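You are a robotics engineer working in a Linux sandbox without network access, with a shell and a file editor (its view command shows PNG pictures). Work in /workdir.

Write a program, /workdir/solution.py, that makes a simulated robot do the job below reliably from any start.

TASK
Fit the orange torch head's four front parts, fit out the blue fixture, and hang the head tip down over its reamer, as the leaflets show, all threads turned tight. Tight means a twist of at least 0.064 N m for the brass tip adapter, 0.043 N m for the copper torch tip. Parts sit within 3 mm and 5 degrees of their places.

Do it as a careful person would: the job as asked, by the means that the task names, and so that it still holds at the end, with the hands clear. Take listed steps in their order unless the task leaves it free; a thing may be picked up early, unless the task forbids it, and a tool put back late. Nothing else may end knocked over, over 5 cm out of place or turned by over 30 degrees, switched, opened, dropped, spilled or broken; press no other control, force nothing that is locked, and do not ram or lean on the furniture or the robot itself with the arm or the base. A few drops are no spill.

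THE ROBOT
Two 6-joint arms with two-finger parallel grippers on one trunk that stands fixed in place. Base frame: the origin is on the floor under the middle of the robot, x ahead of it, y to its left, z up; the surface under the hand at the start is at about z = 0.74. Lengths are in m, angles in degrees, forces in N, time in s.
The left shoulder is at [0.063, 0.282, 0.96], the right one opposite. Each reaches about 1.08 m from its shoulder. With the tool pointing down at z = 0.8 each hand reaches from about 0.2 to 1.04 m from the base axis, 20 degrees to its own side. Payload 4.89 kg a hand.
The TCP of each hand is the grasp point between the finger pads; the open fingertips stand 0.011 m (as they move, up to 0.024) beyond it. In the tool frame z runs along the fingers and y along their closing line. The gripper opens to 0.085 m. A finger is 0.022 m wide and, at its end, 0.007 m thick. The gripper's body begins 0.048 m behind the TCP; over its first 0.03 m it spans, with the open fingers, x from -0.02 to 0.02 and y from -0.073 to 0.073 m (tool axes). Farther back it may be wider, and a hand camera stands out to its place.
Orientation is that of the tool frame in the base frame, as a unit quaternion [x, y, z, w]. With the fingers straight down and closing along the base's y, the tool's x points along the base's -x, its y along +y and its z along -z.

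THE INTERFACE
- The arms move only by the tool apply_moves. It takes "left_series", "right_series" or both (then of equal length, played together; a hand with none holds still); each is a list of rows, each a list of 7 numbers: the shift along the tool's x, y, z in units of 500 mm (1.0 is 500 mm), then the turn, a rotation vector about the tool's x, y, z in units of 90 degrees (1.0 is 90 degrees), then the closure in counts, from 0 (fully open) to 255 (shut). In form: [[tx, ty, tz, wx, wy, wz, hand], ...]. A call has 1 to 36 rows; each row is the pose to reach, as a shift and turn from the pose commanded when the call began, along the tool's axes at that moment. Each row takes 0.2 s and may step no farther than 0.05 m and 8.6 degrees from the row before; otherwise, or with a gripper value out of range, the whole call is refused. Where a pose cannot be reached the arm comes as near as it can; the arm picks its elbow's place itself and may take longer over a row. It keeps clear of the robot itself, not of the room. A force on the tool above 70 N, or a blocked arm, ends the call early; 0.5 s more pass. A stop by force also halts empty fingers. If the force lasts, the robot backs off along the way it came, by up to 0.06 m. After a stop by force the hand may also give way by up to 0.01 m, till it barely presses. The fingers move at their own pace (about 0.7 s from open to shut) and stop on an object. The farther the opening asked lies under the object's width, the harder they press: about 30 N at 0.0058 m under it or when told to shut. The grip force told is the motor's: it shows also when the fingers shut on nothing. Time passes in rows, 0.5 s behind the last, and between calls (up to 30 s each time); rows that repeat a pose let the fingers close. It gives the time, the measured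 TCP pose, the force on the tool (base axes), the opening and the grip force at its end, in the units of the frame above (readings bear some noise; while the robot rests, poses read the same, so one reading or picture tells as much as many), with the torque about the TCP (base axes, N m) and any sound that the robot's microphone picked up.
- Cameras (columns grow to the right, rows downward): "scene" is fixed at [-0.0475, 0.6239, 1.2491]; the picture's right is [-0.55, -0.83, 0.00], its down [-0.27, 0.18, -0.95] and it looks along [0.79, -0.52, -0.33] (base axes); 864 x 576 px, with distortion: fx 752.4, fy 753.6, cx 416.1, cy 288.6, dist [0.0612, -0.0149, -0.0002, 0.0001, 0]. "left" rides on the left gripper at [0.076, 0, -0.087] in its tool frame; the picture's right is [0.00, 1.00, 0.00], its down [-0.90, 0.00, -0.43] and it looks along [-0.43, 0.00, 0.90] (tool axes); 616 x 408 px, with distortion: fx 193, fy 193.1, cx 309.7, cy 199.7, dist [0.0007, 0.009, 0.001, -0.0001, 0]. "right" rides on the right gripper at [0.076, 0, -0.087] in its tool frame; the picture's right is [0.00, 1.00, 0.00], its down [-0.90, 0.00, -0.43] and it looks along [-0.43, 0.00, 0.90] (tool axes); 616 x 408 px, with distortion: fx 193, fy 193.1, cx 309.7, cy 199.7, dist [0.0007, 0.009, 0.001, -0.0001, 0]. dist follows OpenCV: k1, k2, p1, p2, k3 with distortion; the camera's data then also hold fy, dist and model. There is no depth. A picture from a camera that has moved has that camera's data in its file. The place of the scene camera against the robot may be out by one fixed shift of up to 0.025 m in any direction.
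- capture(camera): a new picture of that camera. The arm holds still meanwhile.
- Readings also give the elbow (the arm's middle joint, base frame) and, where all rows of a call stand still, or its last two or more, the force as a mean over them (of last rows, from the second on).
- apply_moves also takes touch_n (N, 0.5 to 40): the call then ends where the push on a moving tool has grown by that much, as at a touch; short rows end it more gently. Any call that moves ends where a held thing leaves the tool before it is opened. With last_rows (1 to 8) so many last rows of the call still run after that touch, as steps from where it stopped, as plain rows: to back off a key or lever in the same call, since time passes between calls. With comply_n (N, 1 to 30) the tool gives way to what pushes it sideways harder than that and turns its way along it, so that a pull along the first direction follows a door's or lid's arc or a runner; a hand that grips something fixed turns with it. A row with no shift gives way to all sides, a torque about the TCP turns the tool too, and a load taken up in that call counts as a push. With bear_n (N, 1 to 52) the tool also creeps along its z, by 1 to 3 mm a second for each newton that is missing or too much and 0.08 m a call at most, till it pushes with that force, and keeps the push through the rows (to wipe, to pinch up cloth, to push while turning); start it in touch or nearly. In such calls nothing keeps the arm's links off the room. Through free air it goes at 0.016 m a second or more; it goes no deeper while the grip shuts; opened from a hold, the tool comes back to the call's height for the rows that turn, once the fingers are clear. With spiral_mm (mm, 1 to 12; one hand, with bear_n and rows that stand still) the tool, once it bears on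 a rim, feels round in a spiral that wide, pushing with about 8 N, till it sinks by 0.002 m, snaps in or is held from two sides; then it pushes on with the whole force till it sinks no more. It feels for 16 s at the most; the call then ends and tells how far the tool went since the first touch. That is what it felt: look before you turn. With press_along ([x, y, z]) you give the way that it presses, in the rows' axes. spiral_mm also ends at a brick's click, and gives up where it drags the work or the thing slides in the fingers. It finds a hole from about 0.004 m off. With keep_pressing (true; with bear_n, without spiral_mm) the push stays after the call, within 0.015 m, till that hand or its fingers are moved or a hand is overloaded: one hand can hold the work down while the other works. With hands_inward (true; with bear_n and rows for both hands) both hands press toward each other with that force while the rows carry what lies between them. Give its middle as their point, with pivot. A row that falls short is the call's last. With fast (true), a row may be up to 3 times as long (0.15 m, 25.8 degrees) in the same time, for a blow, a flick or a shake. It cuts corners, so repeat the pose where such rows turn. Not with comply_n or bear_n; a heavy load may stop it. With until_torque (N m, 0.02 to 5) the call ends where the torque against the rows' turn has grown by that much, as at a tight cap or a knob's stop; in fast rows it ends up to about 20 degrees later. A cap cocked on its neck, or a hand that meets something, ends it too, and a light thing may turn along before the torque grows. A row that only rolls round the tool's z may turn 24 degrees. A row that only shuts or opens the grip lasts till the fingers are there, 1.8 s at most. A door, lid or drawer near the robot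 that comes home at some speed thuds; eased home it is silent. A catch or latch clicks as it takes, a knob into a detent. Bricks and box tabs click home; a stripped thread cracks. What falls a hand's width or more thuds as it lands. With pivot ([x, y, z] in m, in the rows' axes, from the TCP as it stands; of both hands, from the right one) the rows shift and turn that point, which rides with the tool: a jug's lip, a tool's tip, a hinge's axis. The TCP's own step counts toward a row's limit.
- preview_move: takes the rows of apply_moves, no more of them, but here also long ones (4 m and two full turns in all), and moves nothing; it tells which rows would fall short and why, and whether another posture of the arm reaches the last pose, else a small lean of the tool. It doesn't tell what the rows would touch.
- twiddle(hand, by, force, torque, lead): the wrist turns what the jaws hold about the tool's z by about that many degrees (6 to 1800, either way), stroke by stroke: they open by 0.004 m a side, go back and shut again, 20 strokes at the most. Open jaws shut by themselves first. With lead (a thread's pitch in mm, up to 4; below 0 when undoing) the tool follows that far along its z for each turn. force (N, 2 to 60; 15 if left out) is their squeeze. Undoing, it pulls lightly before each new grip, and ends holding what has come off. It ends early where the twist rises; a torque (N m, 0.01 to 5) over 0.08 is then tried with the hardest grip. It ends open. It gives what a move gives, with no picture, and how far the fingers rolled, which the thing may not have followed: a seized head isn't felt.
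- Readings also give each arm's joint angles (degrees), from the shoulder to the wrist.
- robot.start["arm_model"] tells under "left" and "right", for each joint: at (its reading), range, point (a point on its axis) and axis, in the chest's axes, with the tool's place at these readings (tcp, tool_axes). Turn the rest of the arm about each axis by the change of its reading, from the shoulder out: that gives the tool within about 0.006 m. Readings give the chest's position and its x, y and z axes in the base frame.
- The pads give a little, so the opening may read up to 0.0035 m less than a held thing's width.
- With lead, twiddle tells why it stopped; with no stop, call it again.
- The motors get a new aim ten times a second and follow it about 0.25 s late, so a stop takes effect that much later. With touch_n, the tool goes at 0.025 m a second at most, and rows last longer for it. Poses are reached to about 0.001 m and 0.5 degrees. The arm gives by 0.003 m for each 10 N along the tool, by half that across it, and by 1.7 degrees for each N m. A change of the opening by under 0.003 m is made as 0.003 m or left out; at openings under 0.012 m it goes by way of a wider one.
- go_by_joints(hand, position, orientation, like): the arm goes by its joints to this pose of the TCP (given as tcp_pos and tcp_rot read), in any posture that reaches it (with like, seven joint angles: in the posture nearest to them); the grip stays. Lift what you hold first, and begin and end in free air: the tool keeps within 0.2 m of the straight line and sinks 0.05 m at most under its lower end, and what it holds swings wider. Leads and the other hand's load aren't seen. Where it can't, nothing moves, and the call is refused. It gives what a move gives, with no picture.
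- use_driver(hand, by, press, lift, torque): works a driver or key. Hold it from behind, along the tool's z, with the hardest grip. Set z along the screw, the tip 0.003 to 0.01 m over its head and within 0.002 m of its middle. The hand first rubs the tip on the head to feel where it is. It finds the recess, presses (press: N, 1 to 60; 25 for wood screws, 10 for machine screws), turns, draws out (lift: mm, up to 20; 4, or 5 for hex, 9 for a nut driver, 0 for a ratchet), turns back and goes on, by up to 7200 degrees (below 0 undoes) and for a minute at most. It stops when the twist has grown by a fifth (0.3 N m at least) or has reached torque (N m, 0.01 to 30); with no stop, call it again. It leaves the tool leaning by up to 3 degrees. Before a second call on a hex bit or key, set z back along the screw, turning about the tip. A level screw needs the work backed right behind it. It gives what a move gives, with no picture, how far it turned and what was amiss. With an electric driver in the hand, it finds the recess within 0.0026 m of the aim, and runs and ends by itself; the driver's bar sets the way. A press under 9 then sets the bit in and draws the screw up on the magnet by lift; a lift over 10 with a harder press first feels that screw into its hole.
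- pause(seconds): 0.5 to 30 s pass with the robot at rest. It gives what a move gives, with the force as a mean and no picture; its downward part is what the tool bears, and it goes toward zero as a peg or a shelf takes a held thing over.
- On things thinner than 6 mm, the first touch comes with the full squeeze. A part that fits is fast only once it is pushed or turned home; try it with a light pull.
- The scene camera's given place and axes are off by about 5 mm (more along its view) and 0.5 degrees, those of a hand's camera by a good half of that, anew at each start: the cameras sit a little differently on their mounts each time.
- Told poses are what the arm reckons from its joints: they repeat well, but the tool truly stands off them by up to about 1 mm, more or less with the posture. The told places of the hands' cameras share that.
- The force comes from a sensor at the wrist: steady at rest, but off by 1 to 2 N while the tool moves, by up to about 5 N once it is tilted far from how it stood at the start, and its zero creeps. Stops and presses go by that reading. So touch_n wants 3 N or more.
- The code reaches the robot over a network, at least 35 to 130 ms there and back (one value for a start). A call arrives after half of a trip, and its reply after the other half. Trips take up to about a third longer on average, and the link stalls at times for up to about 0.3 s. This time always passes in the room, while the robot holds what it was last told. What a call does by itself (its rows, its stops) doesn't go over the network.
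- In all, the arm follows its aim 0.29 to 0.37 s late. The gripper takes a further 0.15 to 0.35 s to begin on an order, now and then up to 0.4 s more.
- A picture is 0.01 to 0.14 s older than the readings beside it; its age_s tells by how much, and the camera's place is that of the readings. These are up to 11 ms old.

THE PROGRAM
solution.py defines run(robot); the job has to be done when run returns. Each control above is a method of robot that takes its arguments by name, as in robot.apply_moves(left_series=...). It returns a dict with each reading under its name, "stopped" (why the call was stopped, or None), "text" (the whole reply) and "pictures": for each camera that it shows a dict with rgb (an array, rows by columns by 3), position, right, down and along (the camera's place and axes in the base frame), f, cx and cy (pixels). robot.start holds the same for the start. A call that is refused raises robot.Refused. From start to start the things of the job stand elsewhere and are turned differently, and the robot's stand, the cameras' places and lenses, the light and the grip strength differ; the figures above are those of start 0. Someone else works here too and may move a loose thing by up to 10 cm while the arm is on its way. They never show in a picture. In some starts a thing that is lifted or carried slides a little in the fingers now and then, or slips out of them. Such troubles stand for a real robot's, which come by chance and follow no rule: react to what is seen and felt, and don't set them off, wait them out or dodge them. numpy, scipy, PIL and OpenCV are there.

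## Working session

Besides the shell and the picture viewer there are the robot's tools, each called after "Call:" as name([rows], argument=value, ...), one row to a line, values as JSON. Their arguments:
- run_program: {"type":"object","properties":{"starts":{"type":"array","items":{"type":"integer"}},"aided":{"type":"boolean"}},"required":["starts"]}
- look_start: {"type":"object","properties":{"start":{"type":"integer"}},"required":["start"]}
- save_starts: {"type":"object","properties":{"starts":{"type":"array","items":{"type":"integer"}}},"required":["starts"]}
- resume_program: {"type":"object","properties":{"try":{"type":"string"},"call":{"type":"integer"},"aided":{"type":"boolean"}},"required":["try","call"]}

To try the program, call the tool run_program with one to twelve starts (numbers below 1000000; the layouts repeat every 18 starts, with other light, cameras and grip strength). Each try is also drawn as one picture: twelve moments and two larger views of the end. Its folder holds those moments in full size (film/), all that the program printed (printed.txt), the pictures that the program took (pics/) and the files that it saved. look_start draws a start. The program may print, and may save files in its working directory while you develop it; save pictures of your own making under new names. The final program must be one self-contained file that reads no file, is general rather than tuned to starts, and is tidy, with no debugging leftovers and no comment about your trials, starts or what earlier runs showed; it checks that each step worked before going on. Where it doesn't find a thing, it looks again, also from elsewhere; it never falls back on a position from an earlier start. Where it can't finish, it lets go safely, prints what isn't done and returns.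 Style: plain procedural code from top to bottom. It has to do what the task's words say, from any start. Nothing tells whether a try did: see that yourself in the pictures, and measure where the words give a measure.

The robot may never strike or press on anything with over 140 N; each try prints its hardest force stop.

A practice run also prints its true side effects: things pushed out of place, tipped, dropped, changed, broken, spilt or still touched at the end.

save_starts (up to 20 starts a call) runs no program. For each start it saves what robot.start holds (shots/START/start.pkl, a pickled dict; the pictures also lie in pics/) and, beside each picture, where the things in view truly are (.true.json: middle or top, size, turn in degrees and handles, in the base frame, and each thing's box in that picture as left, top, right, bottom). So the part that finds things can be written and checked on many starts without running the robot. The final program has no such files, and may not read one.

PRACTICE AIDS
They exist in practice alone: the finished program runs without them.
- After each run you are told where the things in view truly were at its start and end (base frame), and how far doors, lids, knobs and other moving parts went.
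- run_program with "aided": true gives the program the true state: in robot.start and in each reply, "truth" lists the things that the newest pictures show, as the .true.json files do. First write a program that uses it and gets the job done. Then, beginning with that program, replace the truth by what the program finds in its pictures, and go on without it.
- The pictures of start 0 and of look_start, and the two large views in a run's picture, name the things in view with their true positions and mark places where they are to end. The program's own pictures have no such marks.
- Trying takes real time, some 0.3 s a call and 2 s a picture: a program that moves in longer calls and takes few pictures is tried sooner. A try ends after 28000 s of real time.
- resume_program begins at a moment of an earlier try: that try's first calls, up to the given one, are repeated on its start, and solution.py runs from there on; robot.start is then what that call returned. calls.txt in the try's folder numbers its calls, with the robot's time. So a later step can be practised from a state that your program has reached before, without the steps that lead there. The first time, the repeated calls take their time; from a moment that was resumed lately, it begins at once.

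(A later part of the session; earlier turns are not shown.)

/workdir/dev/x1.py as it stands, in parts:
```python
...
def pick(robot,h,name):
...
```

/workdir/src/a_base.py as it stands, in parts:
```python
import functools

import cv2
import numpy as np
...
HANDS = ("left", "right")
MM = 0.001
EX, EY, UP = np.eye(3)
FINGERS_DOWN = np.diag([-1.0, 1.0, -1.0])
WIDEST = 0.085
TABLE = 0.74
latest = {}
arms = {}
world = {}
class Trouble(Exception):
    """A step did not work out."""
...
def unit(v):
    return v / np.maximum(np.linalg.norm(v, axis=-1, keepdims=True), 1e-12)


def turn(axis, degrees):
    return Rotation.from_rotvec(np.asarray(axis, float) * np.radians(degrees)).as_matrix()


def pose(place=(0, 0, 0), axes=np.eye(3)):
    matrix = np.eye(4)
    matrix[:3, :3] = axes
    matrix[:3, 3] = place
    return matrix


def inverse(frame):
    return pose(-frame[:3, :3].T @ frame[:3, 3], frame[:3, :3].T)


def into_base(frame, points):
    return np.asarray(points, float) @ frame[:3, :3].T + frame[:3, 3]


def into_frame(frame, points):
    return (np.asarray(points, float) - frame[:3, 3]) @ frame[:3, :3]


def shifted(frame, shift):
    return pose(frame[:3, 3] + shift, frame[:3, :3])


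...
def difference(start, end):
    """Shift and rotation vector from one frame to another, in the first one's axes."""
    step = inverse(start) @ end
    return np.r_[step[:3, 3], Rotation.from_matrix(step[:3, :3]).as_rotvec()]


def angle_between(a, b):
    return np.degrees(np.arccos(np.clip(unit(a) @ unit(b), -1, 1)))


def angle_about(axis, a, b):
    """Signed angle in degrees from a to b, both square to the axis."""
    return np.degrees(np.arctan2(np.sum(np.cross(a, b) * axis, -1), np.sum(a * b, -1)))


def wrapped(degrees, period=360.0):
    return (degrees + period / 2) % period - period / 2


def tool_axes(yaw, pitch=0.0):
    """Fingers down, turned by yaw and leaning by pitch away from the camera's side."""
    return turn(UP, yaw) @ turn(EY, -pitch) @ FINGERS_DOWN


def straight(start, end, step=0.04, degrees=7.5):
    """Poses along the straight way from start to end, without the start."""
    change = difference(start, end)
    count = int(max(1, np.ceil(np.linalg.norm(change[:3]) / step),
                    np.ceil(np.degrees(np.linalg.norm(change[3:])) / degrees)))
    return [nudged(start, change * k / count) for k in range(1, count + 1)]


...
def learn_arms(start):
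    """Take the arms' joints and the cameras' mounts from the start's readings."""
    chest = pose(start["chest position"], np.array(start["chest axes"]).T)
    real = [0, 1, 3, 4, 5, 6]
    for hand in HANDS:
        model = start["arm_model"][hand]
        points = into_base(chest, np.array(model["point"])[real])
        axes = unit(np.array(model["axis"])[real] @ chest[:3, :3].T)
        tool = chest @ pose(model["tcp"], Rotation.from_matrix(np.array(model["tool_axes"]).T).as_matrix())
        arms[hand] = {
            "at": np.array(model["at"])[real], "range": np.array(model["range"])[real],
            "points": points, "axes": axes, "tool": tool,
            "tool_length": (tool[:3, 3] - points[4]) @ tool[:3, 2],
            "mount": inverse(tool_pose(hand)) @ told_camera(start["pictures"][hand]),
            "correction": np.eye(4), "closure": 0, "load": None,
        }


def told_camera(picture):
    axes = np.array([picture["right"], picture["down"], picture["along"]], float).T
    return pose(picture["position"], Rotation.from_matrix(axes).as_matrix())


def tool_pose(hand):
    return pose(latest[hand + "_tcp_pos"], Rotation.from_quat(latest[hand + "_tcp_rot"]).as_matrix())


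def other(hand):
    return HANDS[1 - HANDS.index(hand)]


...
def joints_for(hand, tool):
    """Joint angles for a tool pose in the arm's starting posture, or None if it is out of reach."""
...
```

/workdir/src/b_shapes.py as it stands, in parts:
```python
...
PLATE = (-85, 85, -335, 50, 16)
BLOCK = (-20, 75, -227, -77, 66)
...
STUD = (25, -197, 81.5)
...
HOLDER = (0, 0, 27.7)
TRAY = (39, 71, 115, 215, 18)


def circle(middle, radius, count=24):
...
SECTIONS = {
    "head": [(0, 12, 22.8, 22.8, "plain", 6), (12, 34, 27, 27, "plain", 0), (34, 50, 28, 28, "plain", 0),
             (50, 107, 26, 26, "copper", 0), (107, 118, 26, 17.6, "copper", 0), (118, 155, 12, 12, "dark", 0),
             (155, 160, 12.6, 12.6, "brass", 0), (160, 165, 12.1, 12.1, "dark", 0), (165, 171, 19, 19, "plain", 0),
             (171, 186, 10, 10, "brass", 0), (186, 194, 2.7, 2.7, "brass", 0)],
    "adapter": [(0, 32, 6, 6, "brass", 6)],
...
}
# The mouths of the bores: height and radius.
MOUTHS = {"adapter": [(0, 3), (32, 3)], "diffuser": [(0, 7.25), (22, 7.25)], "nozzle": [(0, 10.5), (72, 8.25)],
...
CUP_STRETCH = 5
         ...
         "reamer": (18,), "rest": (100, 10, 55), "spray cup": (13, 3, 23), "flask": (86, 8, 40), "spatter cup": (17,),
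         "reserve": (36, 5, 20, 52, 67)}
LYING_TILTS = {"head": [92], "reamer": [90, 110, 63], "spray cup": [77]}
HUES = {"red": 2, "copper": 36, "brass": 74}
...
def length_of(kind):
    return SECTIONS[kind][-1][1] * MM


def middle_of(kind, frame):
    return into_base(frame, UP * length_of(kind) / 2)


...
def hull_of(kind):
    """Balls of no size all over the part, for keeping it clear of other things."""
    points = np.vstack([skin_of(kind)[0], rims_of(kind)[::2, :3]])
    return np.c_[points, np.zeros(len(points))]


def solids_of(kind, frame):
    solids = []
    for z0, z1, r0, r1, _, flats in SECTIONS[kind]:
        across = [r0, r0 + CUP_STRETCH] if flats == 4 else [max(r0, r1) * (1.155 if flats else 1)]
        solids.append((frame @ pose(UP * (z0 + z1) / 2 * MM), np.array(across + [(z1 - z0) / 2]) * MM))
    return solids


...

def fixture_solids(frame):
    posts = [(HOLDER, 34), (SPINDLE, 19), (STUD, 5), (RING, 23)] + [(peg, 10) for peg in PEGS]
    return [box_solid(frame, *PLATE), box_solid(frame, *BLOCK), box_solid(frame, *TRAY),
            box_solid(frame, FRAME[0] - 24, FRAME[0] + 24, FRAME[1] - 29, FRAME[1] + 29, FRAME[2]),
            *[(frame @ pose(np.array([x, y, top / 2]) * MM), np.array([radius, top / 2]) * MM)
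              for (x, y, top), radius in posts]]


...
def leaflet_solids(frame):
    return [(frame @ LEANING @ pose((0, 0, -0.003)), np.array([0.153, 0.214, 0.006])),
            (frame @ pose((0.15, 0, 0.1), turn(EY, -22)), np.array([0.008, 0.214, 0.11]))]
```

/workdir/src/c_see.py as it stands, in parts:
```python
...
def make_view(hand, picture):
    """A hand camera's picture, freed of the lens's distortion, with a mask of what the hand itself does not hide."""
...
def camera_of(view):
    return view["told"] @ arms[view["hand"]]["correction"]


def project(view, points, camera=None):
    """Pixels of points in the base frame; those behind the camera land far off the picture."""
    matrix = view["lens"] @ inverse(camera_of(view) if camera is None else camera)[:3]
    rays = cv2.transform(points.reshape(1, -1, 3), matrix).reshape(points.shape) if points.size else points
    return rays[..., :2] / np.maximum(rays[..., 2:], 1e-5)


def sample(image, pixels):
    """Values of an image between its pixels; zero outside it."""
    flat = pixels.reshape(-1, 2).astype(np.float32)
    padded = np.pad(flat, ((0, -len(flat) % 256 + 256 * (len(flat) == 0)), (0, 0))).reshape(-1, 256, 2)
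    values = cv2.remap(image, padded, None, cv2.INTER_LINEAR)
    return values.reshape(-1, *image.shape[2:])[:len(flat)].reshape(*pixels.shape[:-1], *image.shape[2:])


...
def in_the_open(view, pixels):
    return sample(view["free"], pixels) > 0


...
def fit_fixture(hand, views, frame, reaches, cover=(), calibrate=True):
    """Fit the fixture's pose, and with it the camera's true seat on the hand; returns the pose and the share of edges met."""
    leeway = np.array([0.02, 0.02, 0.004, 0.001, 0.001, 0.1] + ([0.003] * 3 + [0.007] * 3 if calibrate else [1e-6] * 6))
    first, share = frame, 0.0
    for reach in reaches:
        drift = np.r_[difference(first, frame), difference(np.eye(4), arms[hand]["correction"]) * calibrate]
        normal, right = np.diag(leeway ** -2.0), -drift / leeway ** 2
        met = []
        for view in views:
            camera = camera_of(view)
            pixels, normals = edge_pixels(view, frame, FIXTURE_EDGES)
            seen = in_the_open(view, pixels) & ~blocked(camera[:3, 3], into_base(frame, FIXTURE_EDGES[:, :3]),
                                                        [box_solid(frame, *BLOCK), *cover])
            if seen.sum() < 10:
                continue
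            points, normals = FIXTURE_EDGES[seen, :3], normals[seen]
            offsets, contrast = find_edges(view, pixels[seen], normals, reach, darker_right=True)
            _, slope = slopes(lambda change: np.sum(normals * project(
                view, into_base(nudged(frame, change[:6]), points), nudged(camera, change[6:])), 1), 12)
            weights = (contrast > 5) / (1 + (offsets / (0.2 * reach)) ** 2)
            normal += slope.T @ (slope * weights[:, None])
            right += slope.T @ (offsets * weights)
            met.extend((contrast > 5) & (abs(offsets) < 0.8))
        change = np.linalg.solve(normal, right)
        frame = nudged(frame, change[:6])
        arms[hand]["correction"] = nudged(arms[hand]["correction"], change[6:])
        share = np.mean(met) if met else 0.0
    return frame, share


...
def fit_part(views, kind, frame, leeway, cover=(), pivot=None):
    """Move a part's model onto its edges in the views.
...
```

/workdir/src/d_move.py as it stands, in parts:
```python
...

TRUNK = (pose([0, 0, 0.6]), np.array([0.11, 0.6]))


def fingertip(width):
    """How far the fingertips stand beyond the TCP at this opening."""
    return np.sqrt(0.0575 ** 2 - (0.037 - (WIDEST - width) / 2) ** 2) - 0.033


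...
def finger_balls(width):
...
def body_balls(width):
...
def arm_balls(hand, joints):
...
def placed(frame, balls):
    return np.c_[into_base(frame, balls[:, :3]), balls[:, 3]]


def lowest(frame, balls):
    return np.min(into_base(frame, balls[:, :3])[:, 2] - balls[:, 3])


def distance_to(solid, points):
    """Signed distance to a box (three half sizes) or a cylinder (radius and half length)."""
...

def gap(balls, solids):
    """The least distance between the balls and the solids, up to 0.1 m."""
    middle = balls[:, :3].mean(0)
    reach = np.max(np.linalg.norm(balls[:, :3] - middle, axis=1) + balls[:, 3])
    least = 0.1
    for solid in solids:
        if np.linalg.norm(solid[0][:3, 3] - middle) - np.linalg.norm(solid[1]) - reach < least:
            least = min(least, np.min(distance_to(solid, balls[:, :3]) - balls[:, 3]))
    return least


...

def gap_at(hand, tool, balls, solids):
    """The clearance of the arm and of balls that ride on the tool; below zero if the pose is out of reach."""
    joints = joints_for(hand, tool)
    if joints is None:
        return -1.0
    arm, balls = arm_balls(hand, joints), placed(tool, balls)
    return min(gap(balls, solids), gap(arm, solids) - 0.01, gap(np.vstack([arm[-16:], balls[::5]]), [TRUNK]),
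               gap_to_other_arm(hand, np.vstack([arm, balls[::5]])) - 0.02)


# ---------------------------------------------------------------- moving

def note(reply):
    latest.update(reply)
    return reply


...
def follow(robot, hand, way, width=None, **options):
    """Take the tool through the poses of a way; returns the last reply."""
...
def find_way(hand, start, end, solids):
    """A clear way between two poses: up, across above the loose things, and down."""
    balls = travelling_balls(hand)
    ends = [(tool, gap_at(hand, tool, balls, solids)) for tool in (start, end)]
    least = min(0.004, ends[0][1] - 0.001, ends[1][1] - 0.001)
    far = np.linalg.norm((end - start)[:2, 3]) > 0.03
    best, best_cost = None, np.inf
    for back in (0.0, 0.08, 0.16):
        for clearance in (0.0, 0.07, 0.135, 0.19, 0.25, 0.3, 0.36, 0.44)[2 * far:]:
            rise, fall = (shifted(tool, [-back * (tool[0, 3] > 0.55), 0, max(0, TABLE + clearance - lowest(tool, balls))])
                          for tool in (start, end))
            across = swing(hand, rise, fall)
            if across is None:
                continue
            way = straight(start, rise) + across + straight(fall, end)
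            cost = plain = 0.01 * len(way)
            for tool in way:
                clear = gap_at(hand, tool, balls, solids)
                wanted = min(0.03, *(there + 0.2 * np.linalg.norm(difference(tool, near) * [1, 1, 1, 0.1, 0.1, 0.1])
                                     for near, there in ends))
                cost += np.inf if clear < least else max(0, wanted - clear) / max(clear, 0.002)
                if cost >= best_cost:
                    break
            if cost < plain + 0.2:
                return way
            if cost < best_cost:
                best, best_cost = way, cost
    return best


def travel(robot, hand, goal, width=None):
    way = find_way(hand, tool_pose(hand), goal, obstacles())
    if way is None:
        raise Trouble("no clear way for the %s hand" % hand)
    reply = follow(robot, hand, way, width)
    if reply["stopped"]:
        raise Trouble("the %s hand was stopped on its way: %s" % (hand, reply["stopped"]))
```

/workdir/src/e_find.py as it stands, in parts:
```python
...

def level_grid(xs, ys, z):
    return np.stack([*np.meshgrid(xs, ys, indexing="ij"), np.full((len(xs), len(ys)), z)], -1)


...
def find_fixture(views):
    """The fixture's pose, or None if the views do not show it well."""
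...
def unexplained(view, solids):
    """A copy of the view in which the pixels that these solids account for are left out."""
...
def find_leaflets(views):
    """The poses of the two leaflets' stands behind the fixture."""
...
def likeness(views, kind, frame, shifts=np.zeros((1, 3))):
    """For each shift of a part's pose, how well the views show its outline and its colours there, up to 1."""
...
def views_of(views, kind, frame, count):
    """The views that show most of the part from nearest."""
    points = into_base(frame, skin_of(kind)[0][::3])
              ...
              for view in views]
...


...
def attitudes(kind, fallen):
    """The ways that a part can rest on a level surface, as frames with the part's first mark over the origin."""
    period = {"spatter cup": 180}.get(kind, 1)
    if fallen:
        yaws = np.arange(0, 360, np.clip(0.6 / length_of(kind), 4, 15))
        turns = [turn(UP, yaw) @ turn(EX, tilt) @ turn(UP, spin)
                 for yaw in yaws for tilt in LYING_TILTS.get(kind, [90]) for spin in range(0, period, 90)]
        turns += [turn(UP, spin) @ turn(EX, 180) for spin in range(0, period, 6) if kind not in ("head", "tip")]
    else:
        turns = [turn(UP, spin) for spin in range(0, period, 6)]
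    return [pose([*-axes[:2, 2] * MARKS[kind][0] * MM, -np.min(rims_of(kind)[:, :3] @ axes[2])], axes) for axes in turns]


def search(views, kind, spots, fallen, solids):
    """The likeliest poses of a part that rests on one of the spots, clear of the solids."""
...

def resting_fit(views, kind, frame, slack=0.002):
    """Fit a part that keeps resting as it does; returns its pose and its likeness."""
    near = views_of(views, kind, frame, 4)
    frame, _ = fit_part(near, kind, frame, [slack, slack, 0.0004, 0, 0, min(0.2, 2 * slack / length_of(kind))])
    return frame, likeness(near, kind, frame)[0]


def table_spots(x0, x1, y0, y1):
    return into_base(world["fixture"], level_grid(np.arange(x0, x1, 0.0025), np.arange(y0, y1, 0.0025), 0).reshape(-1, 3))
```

```bash
cd /workdir && grep -h "torque asked\|commanded pose" -r runs/*/printed.txt runs/*/log.txt | cut -c1-600 | awk '!s[substr($0,1,5)]++' | head -6; grep -h -A12 "^  target" runs/010*/log.txt runs/009*/log.txt | cut -c1-150 | head -50
```

```text
<run_path>.Trouble: the left hand was stopped on its way: stopped in row 16 (left hand): the force on the tool passed its limit at 76 N (the readings are from after the stop); the commanded pose is now the measured one
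touch #28 t 62.7 l [0.7744, 0.1836, 0.9796] [0.001, 1.0, 0.0, 0.0] F [-0.2, -0.2, 1.0] T [0.07, 0.06, -0.02] w 0.012 g 29.7 stop stopped in row 6 (left hand): the force on the tool changed by as much as was asked; the commanded pose now lies on the row's line, as far along as the tool got ["stopped in row 6 (left hand): the force on the tool changed by as much as was asked; the commanded pose now lies on the row's line, as far along as the tool got"]
twiddle #33 t 151.8 l [0.7759, 0.1836, 0.978] [-0.023, 1.0, 0.002, -0.007] F [0.1, 0.2, -0.2] T [-0.04, 0.02, 0.01] w 0.0192 g 0.0 stop the twist at the wrist rose to the torque asked for ['fingers rolled: 346.0', 'strokes: 5', 'stopped: the twist at the wrist rose to the torque asked for']
tw 0.079 #45 t 186.5 l [0.7758, 0.184, 0.9779] F [-0.1, -0.2, -0.2] w 0.0192 g 0.1 ['fingers rolled: 0.0', 'strokes: 2', 'stopped: the twist at the wrist rose to the torque asked for']
  target 0.62 [0.7742 0.184  0.972 ] [0.7743 0.1833 0.972 ]
   settle [ 0.4  0.8  0.7 -3.5  2.9  0.1]
   settle [-0.4  0.1 -0.6 -3.5  2.9  0.1]
MARK diffuser hover 51
touch #52 t 185.9 l [0.7737, 0.1837, 1.002] F [-0.2, -0.7, 0.7] w 0.0192 g 30.3 ['stopped in row 3 (left hand): TOUCH']
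  depth [-0.2 -0.1  0.3]
TRUE [0.774, 0.184, 0.985] yaw 165.0 tilt 0 est [0.7742 0.1832 0.9833] tilt 0.3
bear 8 {'spiral_mm': 3} #54 t 203.5 l [0.7743, 0.1813, 1.0021] F [-0.7, 1.7, 7.6] w 0.0192 g 30.0 ['the left tool went since the first touch: [0.0006,
  depth [ 0.4 -2.5  0.4]
touch #55 t 204.7 l [0.7738, 0.1803, 1.002] F [-0.6, -1.1, -0.1] w 0.0192 g 29.8 ['stopped in row 3 (left hand): TOUCH']
  depth [-0.1 -3.5  0.3]
bear 6 {} #56 t 206.1 l [0.7738, 0.1805, 1.0019] F [-1.0, -0.2, 7.7] w 0.0192 g 29.8 
  depth [-0.1 -3.3  0.2]
--
  target 0.67 [0.7742 0.184  0.972 ] [0.7748 0.1829 0.972 ]
   settle [-0.4  0.1 -0.5 -5.2 -2.6  0. ]
MARK tip hover 72
touch #73 t 231.0 l [0.7754, 0.1824, 1.003] F [-0.4, 0.1, -4.2] w 0.0096 g 29.9 ['stopped in row 4 (left hand): TOUCH']
  depth [ 0.5 -0.1 -3.7]
TRUE [0.775, 0.184, 0.987] yaw -30.0 tilt 0 est [0.7753 0.1829 0.9829] tilt 0.1
MARK tip on 74
twiddle #75 t 296.7 l [0.7763, 0.1828, 1.0028] F [-0.2, -0.1, -0.1] w 0.0156 g 0.1 ['fingers rolled: 1150.0', 'strokes: 7']
[ 1.4  0.3 -3.9]
opened #76 t 298.1 l [0.7763, 0.1828, 1.0028] F [-0.4, -0.2, 0.1] w 0.0223 g 0.1 
  AFTER tip 0.78 TRUE [0.775, 0.185, 0.982] yaw -100.0 tilt 0 est [0.7759 0.1831 0.9823] tilt 0.4
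MARK tip done 78
above nozzle #79 t 307.0 l [0.6707, 0.2095, 0.8503] F [0.0, -0.3, 0.5] w 0.0475 g 0.2 
--
  target 0.66 [0.7742 0.184  0.994 ] [0.7743 0.1829 0.994 ]
   settle [ 0.1  0.2  0.5  7.4  1.2 -0.1]
MARK nozzle hover 90
touch #91 t 326.9 l [0.7751, 0.1833, 0.9858] F [0.3, -0.2, -5.1] w 0.026 g 29.8 ['stopped in row 24 (left hand): TOUCH']
  depth [  0.6  -0.3 -59.8]
TRUE [0.775, 0.184, 0.972] yaw -135.0 tilt 1 est [0.7749 0.1828 0.9702] tilt 0.4
bear 6 {} #93 t 328.5 l [0.7752, 0.1834, 0.984] F [-0.9, 0.9, 4.8] w 0.026 g 29.4 
  depth [  0.7  -0.2 -61.6]
bear 12 {} #94 t 329.9 l [0.7753, 0.1836, 0.983] F [-1.5, 0.8, 9.3] w 0.026 g 29.9 
  depth [  0.8   0.  -62.6]
bear 18 {} #95 t 331.2 l [0.7759, 0.1831, 0.9812] F [-0.7, 1.9, 14.5] w 0.026 g 29.4 
  depth [  1.4  -0.5 -64.4]
bear 26 {} #96 t 332.6 l [0.7757, 0.1832, 0.9737] F [-0.6, 2.4, 14.3] w 0.026 g 30.3 ['heard: snap']
```

```bash
cd /workdir && python3 - <<'EOF'
import re
def sub(path, old, new):
    s=open(path).read(); assert s.count(old)==1,(path,old,s.count(old)); open(path,'w').write(s.replace(old,new))
A,B,C,D,E='src/a_base.py','src/b_shapes.py','src/c_see.py','src/d_move.py','src/e_find.py'
sub(A,'''            "mount": inverse(tool_pose(hand)) @ told_camera(start["pictures"][hand]),
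            "correction": np.eye(4), "closure": 0, "load": None,
        }
''','''            "offset": np.zeros(3), "correction": np.eye(4), "closure": 0, "load": None,
        }
        arms[hand]["mount"] = inverse(tool_pose(hand)) @ told_camera(start["pictures"][hand])
''')
sub(A,'''    return pose(latest[hand + "_tcp_pos"], Rotation''','''    return pose(latest[hand + "_tcp_pos"] + arms[hand]["offset"], Rotation''')
sub(A,'''def wrapped(''','''def tilt_of(frame):
    return angle_between(frame[:3, 2], UP)


def spun(frame, degrees):
    return frame @ pose(axes=turn(UP, degrees))


def wrapped(''')
sub(C,'''    return view["told"] @ arms[view["hand"]]["correction"]''','''    arm = arms[view["hand"]]
    return shifted(view["told"], arm["offset"]) @ arm["correction"]''')
sub(C,'''leeway = np.array([0.02, 0.02, 0.004, 0.001, 0.001, 0.1] + ([0.003] * 3 + [0.007] * 3 if calibrate else [1e-6] * 6))''',
'''leeway = np.array([0.02, 0.02, 1e-5, 1e-5, 1e-5, 0.1] + ([0.003] * 3 + [0.007] * 3 if calibrate else [1e-6] * 6))''')
sub(B,'''TRAY = (39, 71, 115, 215, 18)
''','''TRAY = (39, 71, 115, 215, 18)
SOCKETS = {"head": (0, 0, 16), "torch": (0, 0, 16), "tip": (55, 190, 12), "reamer": (55, 140, 4)}
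''')
sub(B,'''# The mouths of the bores''','''SECTIONS["torch"] = SECTIONS["head"][:-2] + [(z0 + 171, z1 + 171, *rest) for z0, z1, *rest in SECTIONS["nozzle"]]
# The mouths of the bores''')
sub(B,'''         "reserve": (36, 5, 20, 52, 67)}
LYING_TILTS = {"head": [92], ''','''         "reserve": (36, 5, 20, 52, 67), "torch": (80, 137, 58, 102)}
LYING_TILTS = {"head": [92], "torch": [92], ''')
sub(B,'''def fixture_solids(frame):
    posts =''','''def fixture_solids(frame):
    """Plate, block and tray, then what stands on them."""
    posts =''')
s=open(D).read()
i,j=s.index('def gap(balls'),s.index('# ---------------------------------------------------------------- moving')
s=s[:i]+'''def gaps(balls, solids):
    """The distance from the balls to each solid, as far as it is less than roomy."""
    middle = balls[:, :3].mean(0)
    reach = np.max(np.linalg.norm(balls[:, :3] - middle, axis=1) + balls[:, 3]) + ROOMY
    return np.array([min(ROOMY, np.min(distance_to(solid, balls[:, :3]) - balls[:, 3]))
                     if math.dist(solid[0][:3, 3], middle) - math.hypot(*solid[1]) < reach else ROOMY for solid in solids])


@functools.cache
def hand_balls(*widths):
    return np.vstack([balls(width) for width in widths for balls in (finger_balls, body_balls)])


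def travelling_balls(hand):
    """The hand with its load or, if empty, at any opening."""
    load = arms[hand]["load"]
    if load is None:
        return hand_balls(0, WIDEST / 2, WIDEST)
    return np.vstack([hand_balls(load["width"]), placed(load["grip"], hull_of(load["kind"]))])


def parking_pose(hand):
    return pose([0.4, 0.52 if hand == "left" else -0.52, TABLE + 0.38], FINGERS_DOWN)


def parked_solids(hand):
    """One box round an arm that waits in its parking pose."""
    tool = parking_pose(hand)
    balls = np.vstack([placed(tool, hand_balls(WIDEST)), arm_balls(hand, joints_for(hand, tool))])
    frame = pose(axes=turn(UP, angle_about(UP, EX, tool[:3, 3] - arms[hand]["points"][0])))
    low, high = (pick(into_frame(frame, balls[:, :3]) + side * balls[:, 3:], 0) for pick, side in ((np.min, -1), (np.max, 1)))
    return [(frame @ pose((low + high) / 2), (high - low) / 2 + 0.01)]


def gaps_at(hand, tool, balls, solids):
    """The clearances of the arm and of balls that ride on the tool; below zero if the pose is out of reach."""
    joints = joints_for(hand, tool)
    solids = solids + arms[other(hand)]["parked"]
    if joints is None:
        return np.full(len(solids) + 1, -1.0)
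    arm, balls = arm_balls(hand, joints) + [0, 0, 0, 0.008], placed(tool, balls)
    return np.r_[np.minimum(gaps(balls, solids), gaps(arm[-16:], solids)), gaps(np.vstack([arm[-16:], balls[::5]]), [TRUNK])]


def obstacles(*without):
    """All that stands in the way, but for the given parts."""
    return world["furniture"] + part_solids(*without)


def part_solids(*without):
    return [solid for part in world["parts"] if part["frame"] is not None and not any(part is one for one in without)
            for solid in solids_of(part["kind"], part["frame"])]


'''+s[j:]
s=s.replace('''np.array([0.11, 0.6]))
''','''np.array([0.11, 0.6]))
ROOMY = 0.03
''').replace('gap_at(hand, tool, balls, solids)','gaps_at(hand, tool, balls, solids).min()').replace('min(0.03, *(there','min(ROOMY, *(there')
s=s.replace('''    latest.update(reply)
    return reply''','''    latest.update(reply)
    world["clicked"] = world["clicked"] or "snap" in reply["text"] or "click" in reply["text"]
    return reply''')
s=s[:s.index('def travel(')]+'''def pass_along(robot, hand, way, width=None, **options):
    """Follow a way on which the hand should meet nothing."""
    if way is None:
        raise Trouble("there is no clear way for the %s hand" % hand)
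    if follow(robot, hand, way, width, **options)["stopped"]:
        raise Trouble(latest["stopped"])


def park(robot, hand):
    if np.linalg.norm(difference(tool_pose(hand), parking_pose(hand))) > 0.05:
        pass_along(robot, hand, find_way(hand, tool_pose(hand), parking_pose(hand), obstacles()))


def travel(robot, hand, goal, width=None):
    park(robot, other(hand))
    pass_along(robot, hand, find_way(hand, tool_pose(hand), goal, obstacles()), width)


def shift_by(robot, hand, shift, step=0.02):
    pass_along(robot, hand, straight(tool_pose(hand), shifted(tool_pose(hand), shift), step))


def set_opening(robot, hand, width):
    follow(robot, hand, [tool_pose(hand)], width)
'''
open(D,'w').write(s)
sub(A,'import functools\n','import functools\nimport math\n')
s=open(E).read()
s=s[:s.index('def resting_fit')]+'''def resting_fit(views, kind, frame, slack=0.002):
    """Fit a part that keeps resting as it does; returns its pose and its likeness."""
    near = views_of(views, kind, frame, 4)
    swivel = 0.25 if tilt_of(frame) < 20 and kind in THREADS else min(0.2, 2 * slack / length_of(kind))
    frame, _ = fit_part(near, kind, frame, [slack, slack, 0.0004, 0, 0, swivel])
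    return frame, likeness(near, kind, frame)[0]


def spots_in(area):
    """A fine grid on the table and on the fixture's level faces; the area is given in the fixture's frame."""
    spots = level_grid(np.arange(max(area[0], WORKPLACE[0]), area[1], 2.5), np.arange(area[2], area[3], 2.5), 0.0).reshape(-1, 3)
    x, y, _ = spots.T
    for x0, x1, y0, y1, top in (PLATE, BLOCK, TRAY):
        spots[(x > x0) & (x < x1) & (y > y0) & (y < y1), 2] = top
    return into_base(world["fixture"], spots * MM)


def area_round(point, reach):
    x, y, _ = into_frame(world["fixture"], point) / MM
    return x - reach, x + reach, y - reach, y + reach


def sightings(views, part, area, thorough=False):
    """The likeliest poses of a part in an area, well apart from each other, each with its likeness."""
    kind, spots = part["kind"], spots_in(area)
    others, fixture = world["leaflets"] + part_solids(part), fixture_solids(world["fixture"])
    views = [unexplained(view, others) for view in views]
    found = []
    if kind in SOCKETS:
        found.append(resting_fit(views, kind, world["fixture"] @ pose(np.array(SOCKETS[kind]) * MM), 0.0007))
    views = [unexplained(view, fixture[3:] if thorough else fixture) for view in views]
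    for fallen in (False, True):
        if max([0] + [score for _, score in found]) < SURE:
            found += [resting_fit(views, kind, frame) for frame in search(views, kind, spots, fallen, others + fixture)[:6 + 8 * thorough]]
    distinct = []
    for frame, score in sorted(found, key=lambda one: -one[1] - 0.03 * (tilt_of(one[0]) < 20)):
        if all(math.dist(middle_of(kind, frame), middle_of(kind, kept)) > 0.025 for kept, _ in distinct):
            distinct.append((frame, score))
    return distinct


def tip_turned_right(views, frame):
    """A lying tip's pose, end for end if the width of the copper along it fits better that way."""
    heights, across = np.arange(-5, 34.1, 0.25), np.arange(-8, 8.1, 0.25)
    knots = np.array([(z, radius * (1 + 0.015 * flats)) for z0, z1, r0, r1, _, flats in SECTIONS["tip"]
                      for z, radius in ((z0, r0), (z1, r1))])
    profile = np.float32(ndimage.gaussian_filter1d(np.interp(heights[10:-10], *knots.T, 0, 0), 3))
    votes = np.zeros(2)
    for view in views:
        sideways = unit(np.cross(frame[:3, 2], camera_of(view)[:3, 3] - frame[:3, 3]))
        points = frame[:3, 3] + (heights[:, None, None] * frame[:3, 2] + across[:, None] * sideways) * MM
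        widths = np.float32((np.log(sample(view["smooth"], project(view, points)) + 10) @ [1, 0, -1]).sum(1))
        votes += [1 / (1.003 - cv2.matchTemplate(widths, model, cv2.TM_CCOEFF_NORMED).max()) for model in (profile, profile[::-1])]
    return frame if votes[0] > votes[1] else frame @ pose(UP * length_of("tip"), turn(EY, 180))


def head_spun_right(views, frame):
    """The head's pose, spun so that the corners of its foot lie under the bright screws of its red ring."""
    angles = np.radians(np.arange(0, 360, 0.5))
    spokes = np.c_[np.cos(angles), np.sin(angles), 0 * angles]
    points = (27.5 * spokes + np.arange(21, 25.1, 0.5)[:, None, None] * UP) * MM
    total = 0
    for view in views:
        pixels = project(view, into_base(frame, points))
        red, green, _ = np.moveaxis(sample(view["smooth"], pixels) + 5, -1, 0)
        facing = np.sum(spokes * unit(into_frame(frame, camera_of(view)[:3, 3]) - points), -1)
        total += np.sum(np.clip(3 * green / red - 1.5, 0, 1) * np.clip(facing - 0.45, 0, 1) * in_the_open(view, pixels) * np.exp(6j * angles))
    return spun(frame, np.degrees(np.angle(total)) / 6)
'''
s=s.replace('''def level_grid''','''WORKPLACE = (-245, 300, -720, 420)
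SURE = 0.45
PASSABLE = {"tip": 0.17, "adapter": 0.2, "reamer": 0.24}


def level_grid''',1)
s=s.replace('if kind not in ("head", "tip")]','if kind not in ("head", "torch", "tip", "adapter", "diffuser")]')
open(E,'w').write(s)
EOF
cat > src/f_survey.py <<'EOF'


# ---------------------------------------------------------------- looking round

def look(robot, hand):
    return make_view(hand, robot.capture(camera=hand)["pictures"][hand])


def viewpoint(hand, spot, distance, yaw, pitch):
    """A free pose, as near to the wanted one as may be, from which the hand's camera sees the spot."""
    changes = [(farther, swerve, lean) for farther in (0, 0.03, 0.06, 0.1, 0.15, 0.2, 0.3)
               for swerve in (0, 25, -25, 50, -50) for lean in (0, 15, -15, 30, -30, 45)]
    solids = obstacles()
    for farther, swerve, lean in sorted(changes, key=lambda c: c[0] / 0.03 + abs(c[1]) / 25 + abs(c[2]) / 15):
        away = distance + farther
        tool = pose(spot, tool_axes(yaw + swerve, pitch + lean)) @ pose([0.18 * away, 0, -away] - arms[hand]["mount"][:3, 3])
        if gaps_at(hand, tool, travelling_balls(hand), solids).min() > 0.02:
            return tool
    return None


def look_at(robot, spot, distance, yaw=0, pitch=0, hand=None):
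    """Go and take a picture of a spot; the list is empty if the hand cannot get there."""
    hand = hand or HANDS[int(spot[1] < -0.05)]
    tool = viewpoint(hand, spot, distance, yaw, pitch)
    if tool is None or find_way(hand, tool_pose(hand), tool, obstacles()) is None:
        return []
    travel(robot, hand, tool, 0.014)
    return [look(robot, hand)]


def look_round(robot, spot, distance, pitch=10):
    return [view for yaw in (-100, 0, 100) for view in look_at(robot, spot, distance, yaw, pitch)]


def look_over(robot, places, distance, yaw=0, pitch=0):
    """Pictures of places on the table, given in mm in the fixture's frame."""
    return [view for place in places
            for view in look_at(robot, into_base(world["fixture"], np.r_[place, 0] * MM), distance, yaw, pitch)]


def table_solid(top):
    return world["fixture"] @ pose([0.1, 0, top - 0.2]), np.array([0.36, 1.0, 0.2])


def locate_fixture(robot):
    """Find the fixture and the leaflets from high above; returns the pictures taken."""
    world["fixture"] = pose([0.5, 0, TABLE])
    world["furniture"] = [table_solid(0.27)]
    views = [make_view(hand, robot.start["pictures"][hand]) for hand in HANDS]
    for hand in HANDS:
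        shift_by(robot, hand, UP * max(0, parking_pose(hand)[2, 3] - tool_pose(hand)[2, 3]), 0.04)
    frame = find_fixture(views)
    for place in ((100, 50), (100, -200), (-50, 250), (300, 0)):
        if frame is None:
            views += look_over(robot, [place], 0.42)
            frame = find_fixture(views)
    if frame is None:
        raise Trouble("the blue fixture is nowhere to be seen")
    world["fixture"] = frame
    world["furniture"] = [table_solid(0.27)]
    views += look_over(robot, [(50, 200), (50, -50), (50, -300), (50, -520)], 0.42, pitch=10)
    world["leaflets"] = [solid for frame in find_leaflets(views) for solid in leaflet_solids(frame)]
    return views


def calibrate(robot, hand):
    """Learn from the fixture how the hand's camera truly sits; returns the fixture's pose as this hand has it, and the pictures."""
    spot = into_base(world["fixture"], [0, -0.12 if hand == "left" else -0.17, 0.02])
    views = []
    for stations in (((100, -10), (0, 10), (-100, -10)), ((-50, -20), (50, -20), (140, 0))):
        views += [view for yaw, pitch in stations for view in look_at(robot, spot, 0.25, yaw, pitch, hand)]
        arms[hand]["correction"] = np.eye(4)
        frame, share = fit_fixture(hand, views, world["fixture"], (8, 8, 6, 5, 4, 3, 2, 1.5, 1.5, 1.5))
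        if share > 0.5:
            break
    return frame, views


def survey(robot):
    """Find the fixture, the leaflets and all parts that are in sight."""
    views = locate_fixture(robot)
    bare = [unexplained(view, world["leaflets"]) for view in views]
    tall = [world["fixture"] @ pose(UP * PLATE[4] * MM)] + search(bare, "head", spots_in(WORKPLACE)[::3], False, [])[:1]
    world["furniture"] = [table_solid(0.125)] + world["leaflets"] + [solid for frame in tall for solid in solids_of("head", frame)]
    views += look_over(robot, STATIONS[:4], 0.26)
    right_frame, right_views = calibrate(robot, "right")
    world["fixture"], left_views = calibrate(robot, "left")
    middle = np.array(STUD) * MM
    arms["right"]["offset"] = into_base(world["fixture"], middle) - into_base(right_frame, middle)
    views += right_views + left_views + look_over(robot, STATIONS[4:], 0.26)
    world["furniture"] = [table_solid(0)] + world["leaflets"] + fixture_solids(world["fixture"])
    doubtful = []
    for part in sorted(world["parts"], key=lambda part: EASIEST_FIRST.index(part["kind"])):
        found = sightings(views, part, WORKPLACE)
        if found and found[0][1] > 0.12:
            part["frame"] = found[0][0]
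        if not (found and found[0][1] > SURE and tilt_of(found[0][0]) < 20):
            doubtful.append((part, found))
    for part, found in doubtful:
        inspect(robot, part, found)


def inspect(robot, part, found):
    """Look closely at the places where a part may be, till it is there; tells whether it was."""
    kind = part["kind"]
    for frame in [frame for frame, score in found[:3] if score > 0.08]:
        part["frame"] = frame
        views = look_round(robot, middle_of(kind, frame), 0.13 + 0.5 * length_of(kind))
        for frame, score in sightings(views, part, area_round(middle_of(kind, frame), 35), thorough=True)[:1]:
            if score > PASSABLE.get(kind, 0.3):
                part["frame"] = tip_turned_right(views, frame) if kind == "tip" and tilt_of(frame) > 45 else frame
                return True
    part["frame"] = None
    return False


def find_again(robot, part):
    """Search for a part round where it last was, then all over the table, twice."""
    if part["last"] is not None:
        spot = np.r_[part["last"][:2], TABLE]
        if inspect(robot, part, sightings(look_round(robot, spot, 0.25, 0), part, area_round(spot, 140), thorough=True)):
            return
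    for yaw in (0, 90):
        views = look_over(robot, STATIONS, 0.26, yaw) + look_over(robot, [(0, 130), (0, -130), (0, -400)], 0.26, -90)
        if inspect(robot, part, sightings(views, part, WORKPLACE, thorough=yaw > 0)):
            return
    raise Lost("the %s is nowhere to be seen" % part["kind"])
EOF
cat > src/g_plan.py <<'EOF'


# ---------------------------------------------------------------- choosing grasps

# Where the pads take a part: height on its axis and width there, in mm.
GRIPS = {"head": (76, 52), "torch": (78, 52), "adapter": (18, 12), "diffuser": (13, 20), "tip": (18.5, 10),
         "nozzle": (36, 27), "reserve": (36, 27), "reamer": (32, 13), "rest": (103, 52), "spray cup": (20, 34),
         "flask": (55, 38), "spatter cup": (26, 50)}
SIDE_GRIPS = {**GRIPS, "reamer": (19, 25)}
# How far the tool may lean from a part's axis when it takes the part to its seat, and when it sets it down on the table.
SEATING_LEANS = {"head": (45, 55, 38), "torch": (-90, -75, -105, -60)}
STANDING_LEANS = (0, -20, 20, -30, 30, -45, 45, -60, 60, -75, -90)
LAYING_LEANS = (-90, 90, -120, 120, -140, 140)
# After how many degrees of spin a part's shape repeats.
PERIODS = {"head": 60, "adapter": 60, "tip": 60, "spatter cup": 180}


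def grasp_on(kind, frame, lean, spin):
    """The tool's pose and the part's width for a grasp that leans from the part's axis and keeps the fingers off the ground."""
    height, width = np.array((SIDE_GRIPS if lean else GRIPS)[kind]) * MM
    if kind == "spatter cup":
        width -= 2 * CUP_STRETCH * MM * round(np.sin(np.radians(spin)) ** 2)
    fingers = finger_balls(width)
    tool = pose(UP * height, tool_axes(spin, lean)) @ pose(UP * (max(0.008, width / 4) - fingertip(width)))
    tool = frame @ shifted(tool, UP * max(0, 0.0035 - lowest(tool, fingers)))
    if 30 < tilt_of(frame) < 150:
        upward = unit(UP - frame[2, 2] * frame[:3, 2])
        tool = shifted(tool, upward * max(0, lowest(frame, hull_of(kind)) + 0.002 - lowest(tool, fingers)) / upward[2])
    return tool, width


def grasps_on(kind, frame, leans):
    """All grasps with these leans, each as lean, tool pose and width."""
    for lean in leans:
        if 30 < tilt_of(frame) < 150:
            spins = [np.degrees(np.arctan2(frame[2, 1], frame[2, 0])) + 180 * (lean > 0)]
        else:
            spins = range(0, 360, {"adapter": 60, "tip": 60, "spatter cup": 90}.get(kind, 15))
        for spin in spins:
            tool, width = grasp_on(kind, frame, lean, spin)
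            if tool[2, 2] < 0.3 and gaps(placed(tool, body_balls(width)), solids_of(kind, frame)).min() > -0.002:
                yield lean, tool, width


def backed(tool, distance):
    return tool @ pose(-UP * distance)


def standoff(kind, grip):
    """How far the tool has to draw back along its fingers to be well clear of a part."""
    return max(0.05, 0.05 - into_base(grip, UP * length_of(kind))[2] if grip[2, 2] < -0.85 else 0.03 + GRIPS[kind][1] * MM)


def awkwardness(hand, tool, widths, way_back, way_up):
    """How cramped and how far out it is for the hand at a pose, behind it and above it; infinite if it cannot be there."""
    solids = [table_solid(-0.001)] + obstacles()[1:]
    least = ROOMY
    for there in (tool, backed(tool, way_back), shifted(tool, UP * way_up), backed(tool, way_back / 2), shifted(tool, UP * way_up / 3)):
        least = np.minimum(least, gaps_at(hand, there, hand_balls(*widths), solids))
        if least.min() < 0.001:
            return np.inf
    joints = joints_for(hand, tool)
    stretch = math.dist(backed(tool, arms[hand]["tool_length"])[:3, 3], arms[hand]["points"][1])
    return (np.sum(np.maximum(0.012 / least - 1, 0)) + 8 * max(0, stretch - 0.65) + abs(joints[5]) / 180
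            + abs(abs(joints[4]) - 90) / 90)


def best_goal(hand, kind, frames, grip, width, way_up):
    """Which of these poses of a held part suits the hand best, and how awkward it is."""
    costs = [awkwardness(hand, frame @ inverse(grip), (width, width + LEEWAY), standoff(kind, grip), way_up) for frame in frames]
    return frames[int(np.argmin(costs))], min(costs)


def seat_frames(part):
    """The poses in which a part may sit on its seat."""
    seat = world["fixture"] @ pose(np.array(part["seat"]) * MM, turn(EX, 180 * (part["kind"] == "torch")))
    return [spun(seat, spin) for spin in range(0, 360, 15 if part["kind"] in THREADS else PERIODS.get(part["kind"], 15))]


def free_spots(count=5):
    """The most open places on the table that both hands reach well."""
    spots = into_base(world["fixture"], level_grid(np.arange(-190, 200, 15), np.arange(-600, 350, 15), 0).reshape(-1, 3) * MM)
    room = np.min([distance_to(solid, spots + UP * height) for solid in obstacles()[1:] for height in (0.01, 0.06)], 0)
    merits = np.minimum(room, 0.09) - 0.12 * np.linalg.norm(spots[:, :2] - [0.55, 0], axis=1) - (room < 0.04)
    chosen = []
    for _ in range(count):
        chosen.append(spots[merits.argmax()])
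        merits[np.linalg.norm(spots - chosen[-1], axis=1) < 0.08] = -np.inf
    return chosen


def table_frames(kind, grip, pitch, spot):
    """The poses of a held part that rests on a spot of the table while the tool leans by pitch."""
    frames = [pose(axes=tool_axes(yaw, pitch) @ grip[:3, :3]) for yaw in range(0, 360, 20)]
    return [shifted(frame, spot - np.r_[middle_of(kind, frame)[:2], lowest(frame, hull_of(kind))]) for frame in frames]


def table_goal(hand, kind, grip, width, standing):
    """Where to set a held part down: upright, or else lying with its top toward the robot; None if there is no such place."""
    lean = np.degrees(np.arctan2(-grip[0, 2], -grip[2, 2]))
    pitch = lean if standing else lean - np.sign(lean) * LYING_TILTS.get(kind, [90])[0]
    for spot in free_spots():
        frames = [frame for frame in table_frames(kind, grip, pitch, spot) if (standing or frame[0, 2] < -0.3)
                  and gaps(placed(frame, hull_of(kind)), obstacles()[1:]).min() > 0.015]
        if frames:
            frame, cost = best_goal(hand, kind, frames, grip, width, 0.04)
            if cost < np.inf:
                return frame
    return None


def choose_grasp(part):
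    """How to take a part: so that it can go to its seat if possible, else so that it can be stood up, or at least laid, elsewhere."""
    kind, frame = part["kind"], part["frame"]
    part["frame"] = None
    try:
        for purpose, leans in (("seat", SEATING_LEANS.get(kind, (0,))), ("stand", STANDING_LEANS), ("lay", LAYING_LEANS)):
            options = []
            for lean, tool, width in grasps_on(kind, frame, leans):
                grip = inverse(tool) @ frame
                for hand in HANDS:
                    cost, room = min((awkwardness(hand, tool, (width, width + room), standoff(kind, grip), 0.04) + 0.03 / room, room)
                                     for room in (0.02, 0.012, 0.007))
                    cost += (lean ** 2 + angle_between(tool[:3, 2], -UP) ** 2) / 600 + 0.3 * (hand == "right")
                    options.append({"cost": cost, "hand": hand, "grip": grip, "width": width, "room": room, "purpose": purpose})
            for option in sorted((option for option in options if option["cost"] < np.inf), key=lambda option: option["cost"]):
                hand, grip, width = option["hand"], option["grip"], option["width"]
                if (best_goal(hand, kind, seat_frames(part), grip, width, part["depth"] + HOVER)[1] < np.inf if purpose == "seat"
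                        else table_goal(hand, kind, grip, width, purpose == "stand") is not None):
                    return option
    finally:
        part["frame"] = frame
    raise Trouble("no hand can take hold of the " + kind)
EOF
```

```text
(no output)
```

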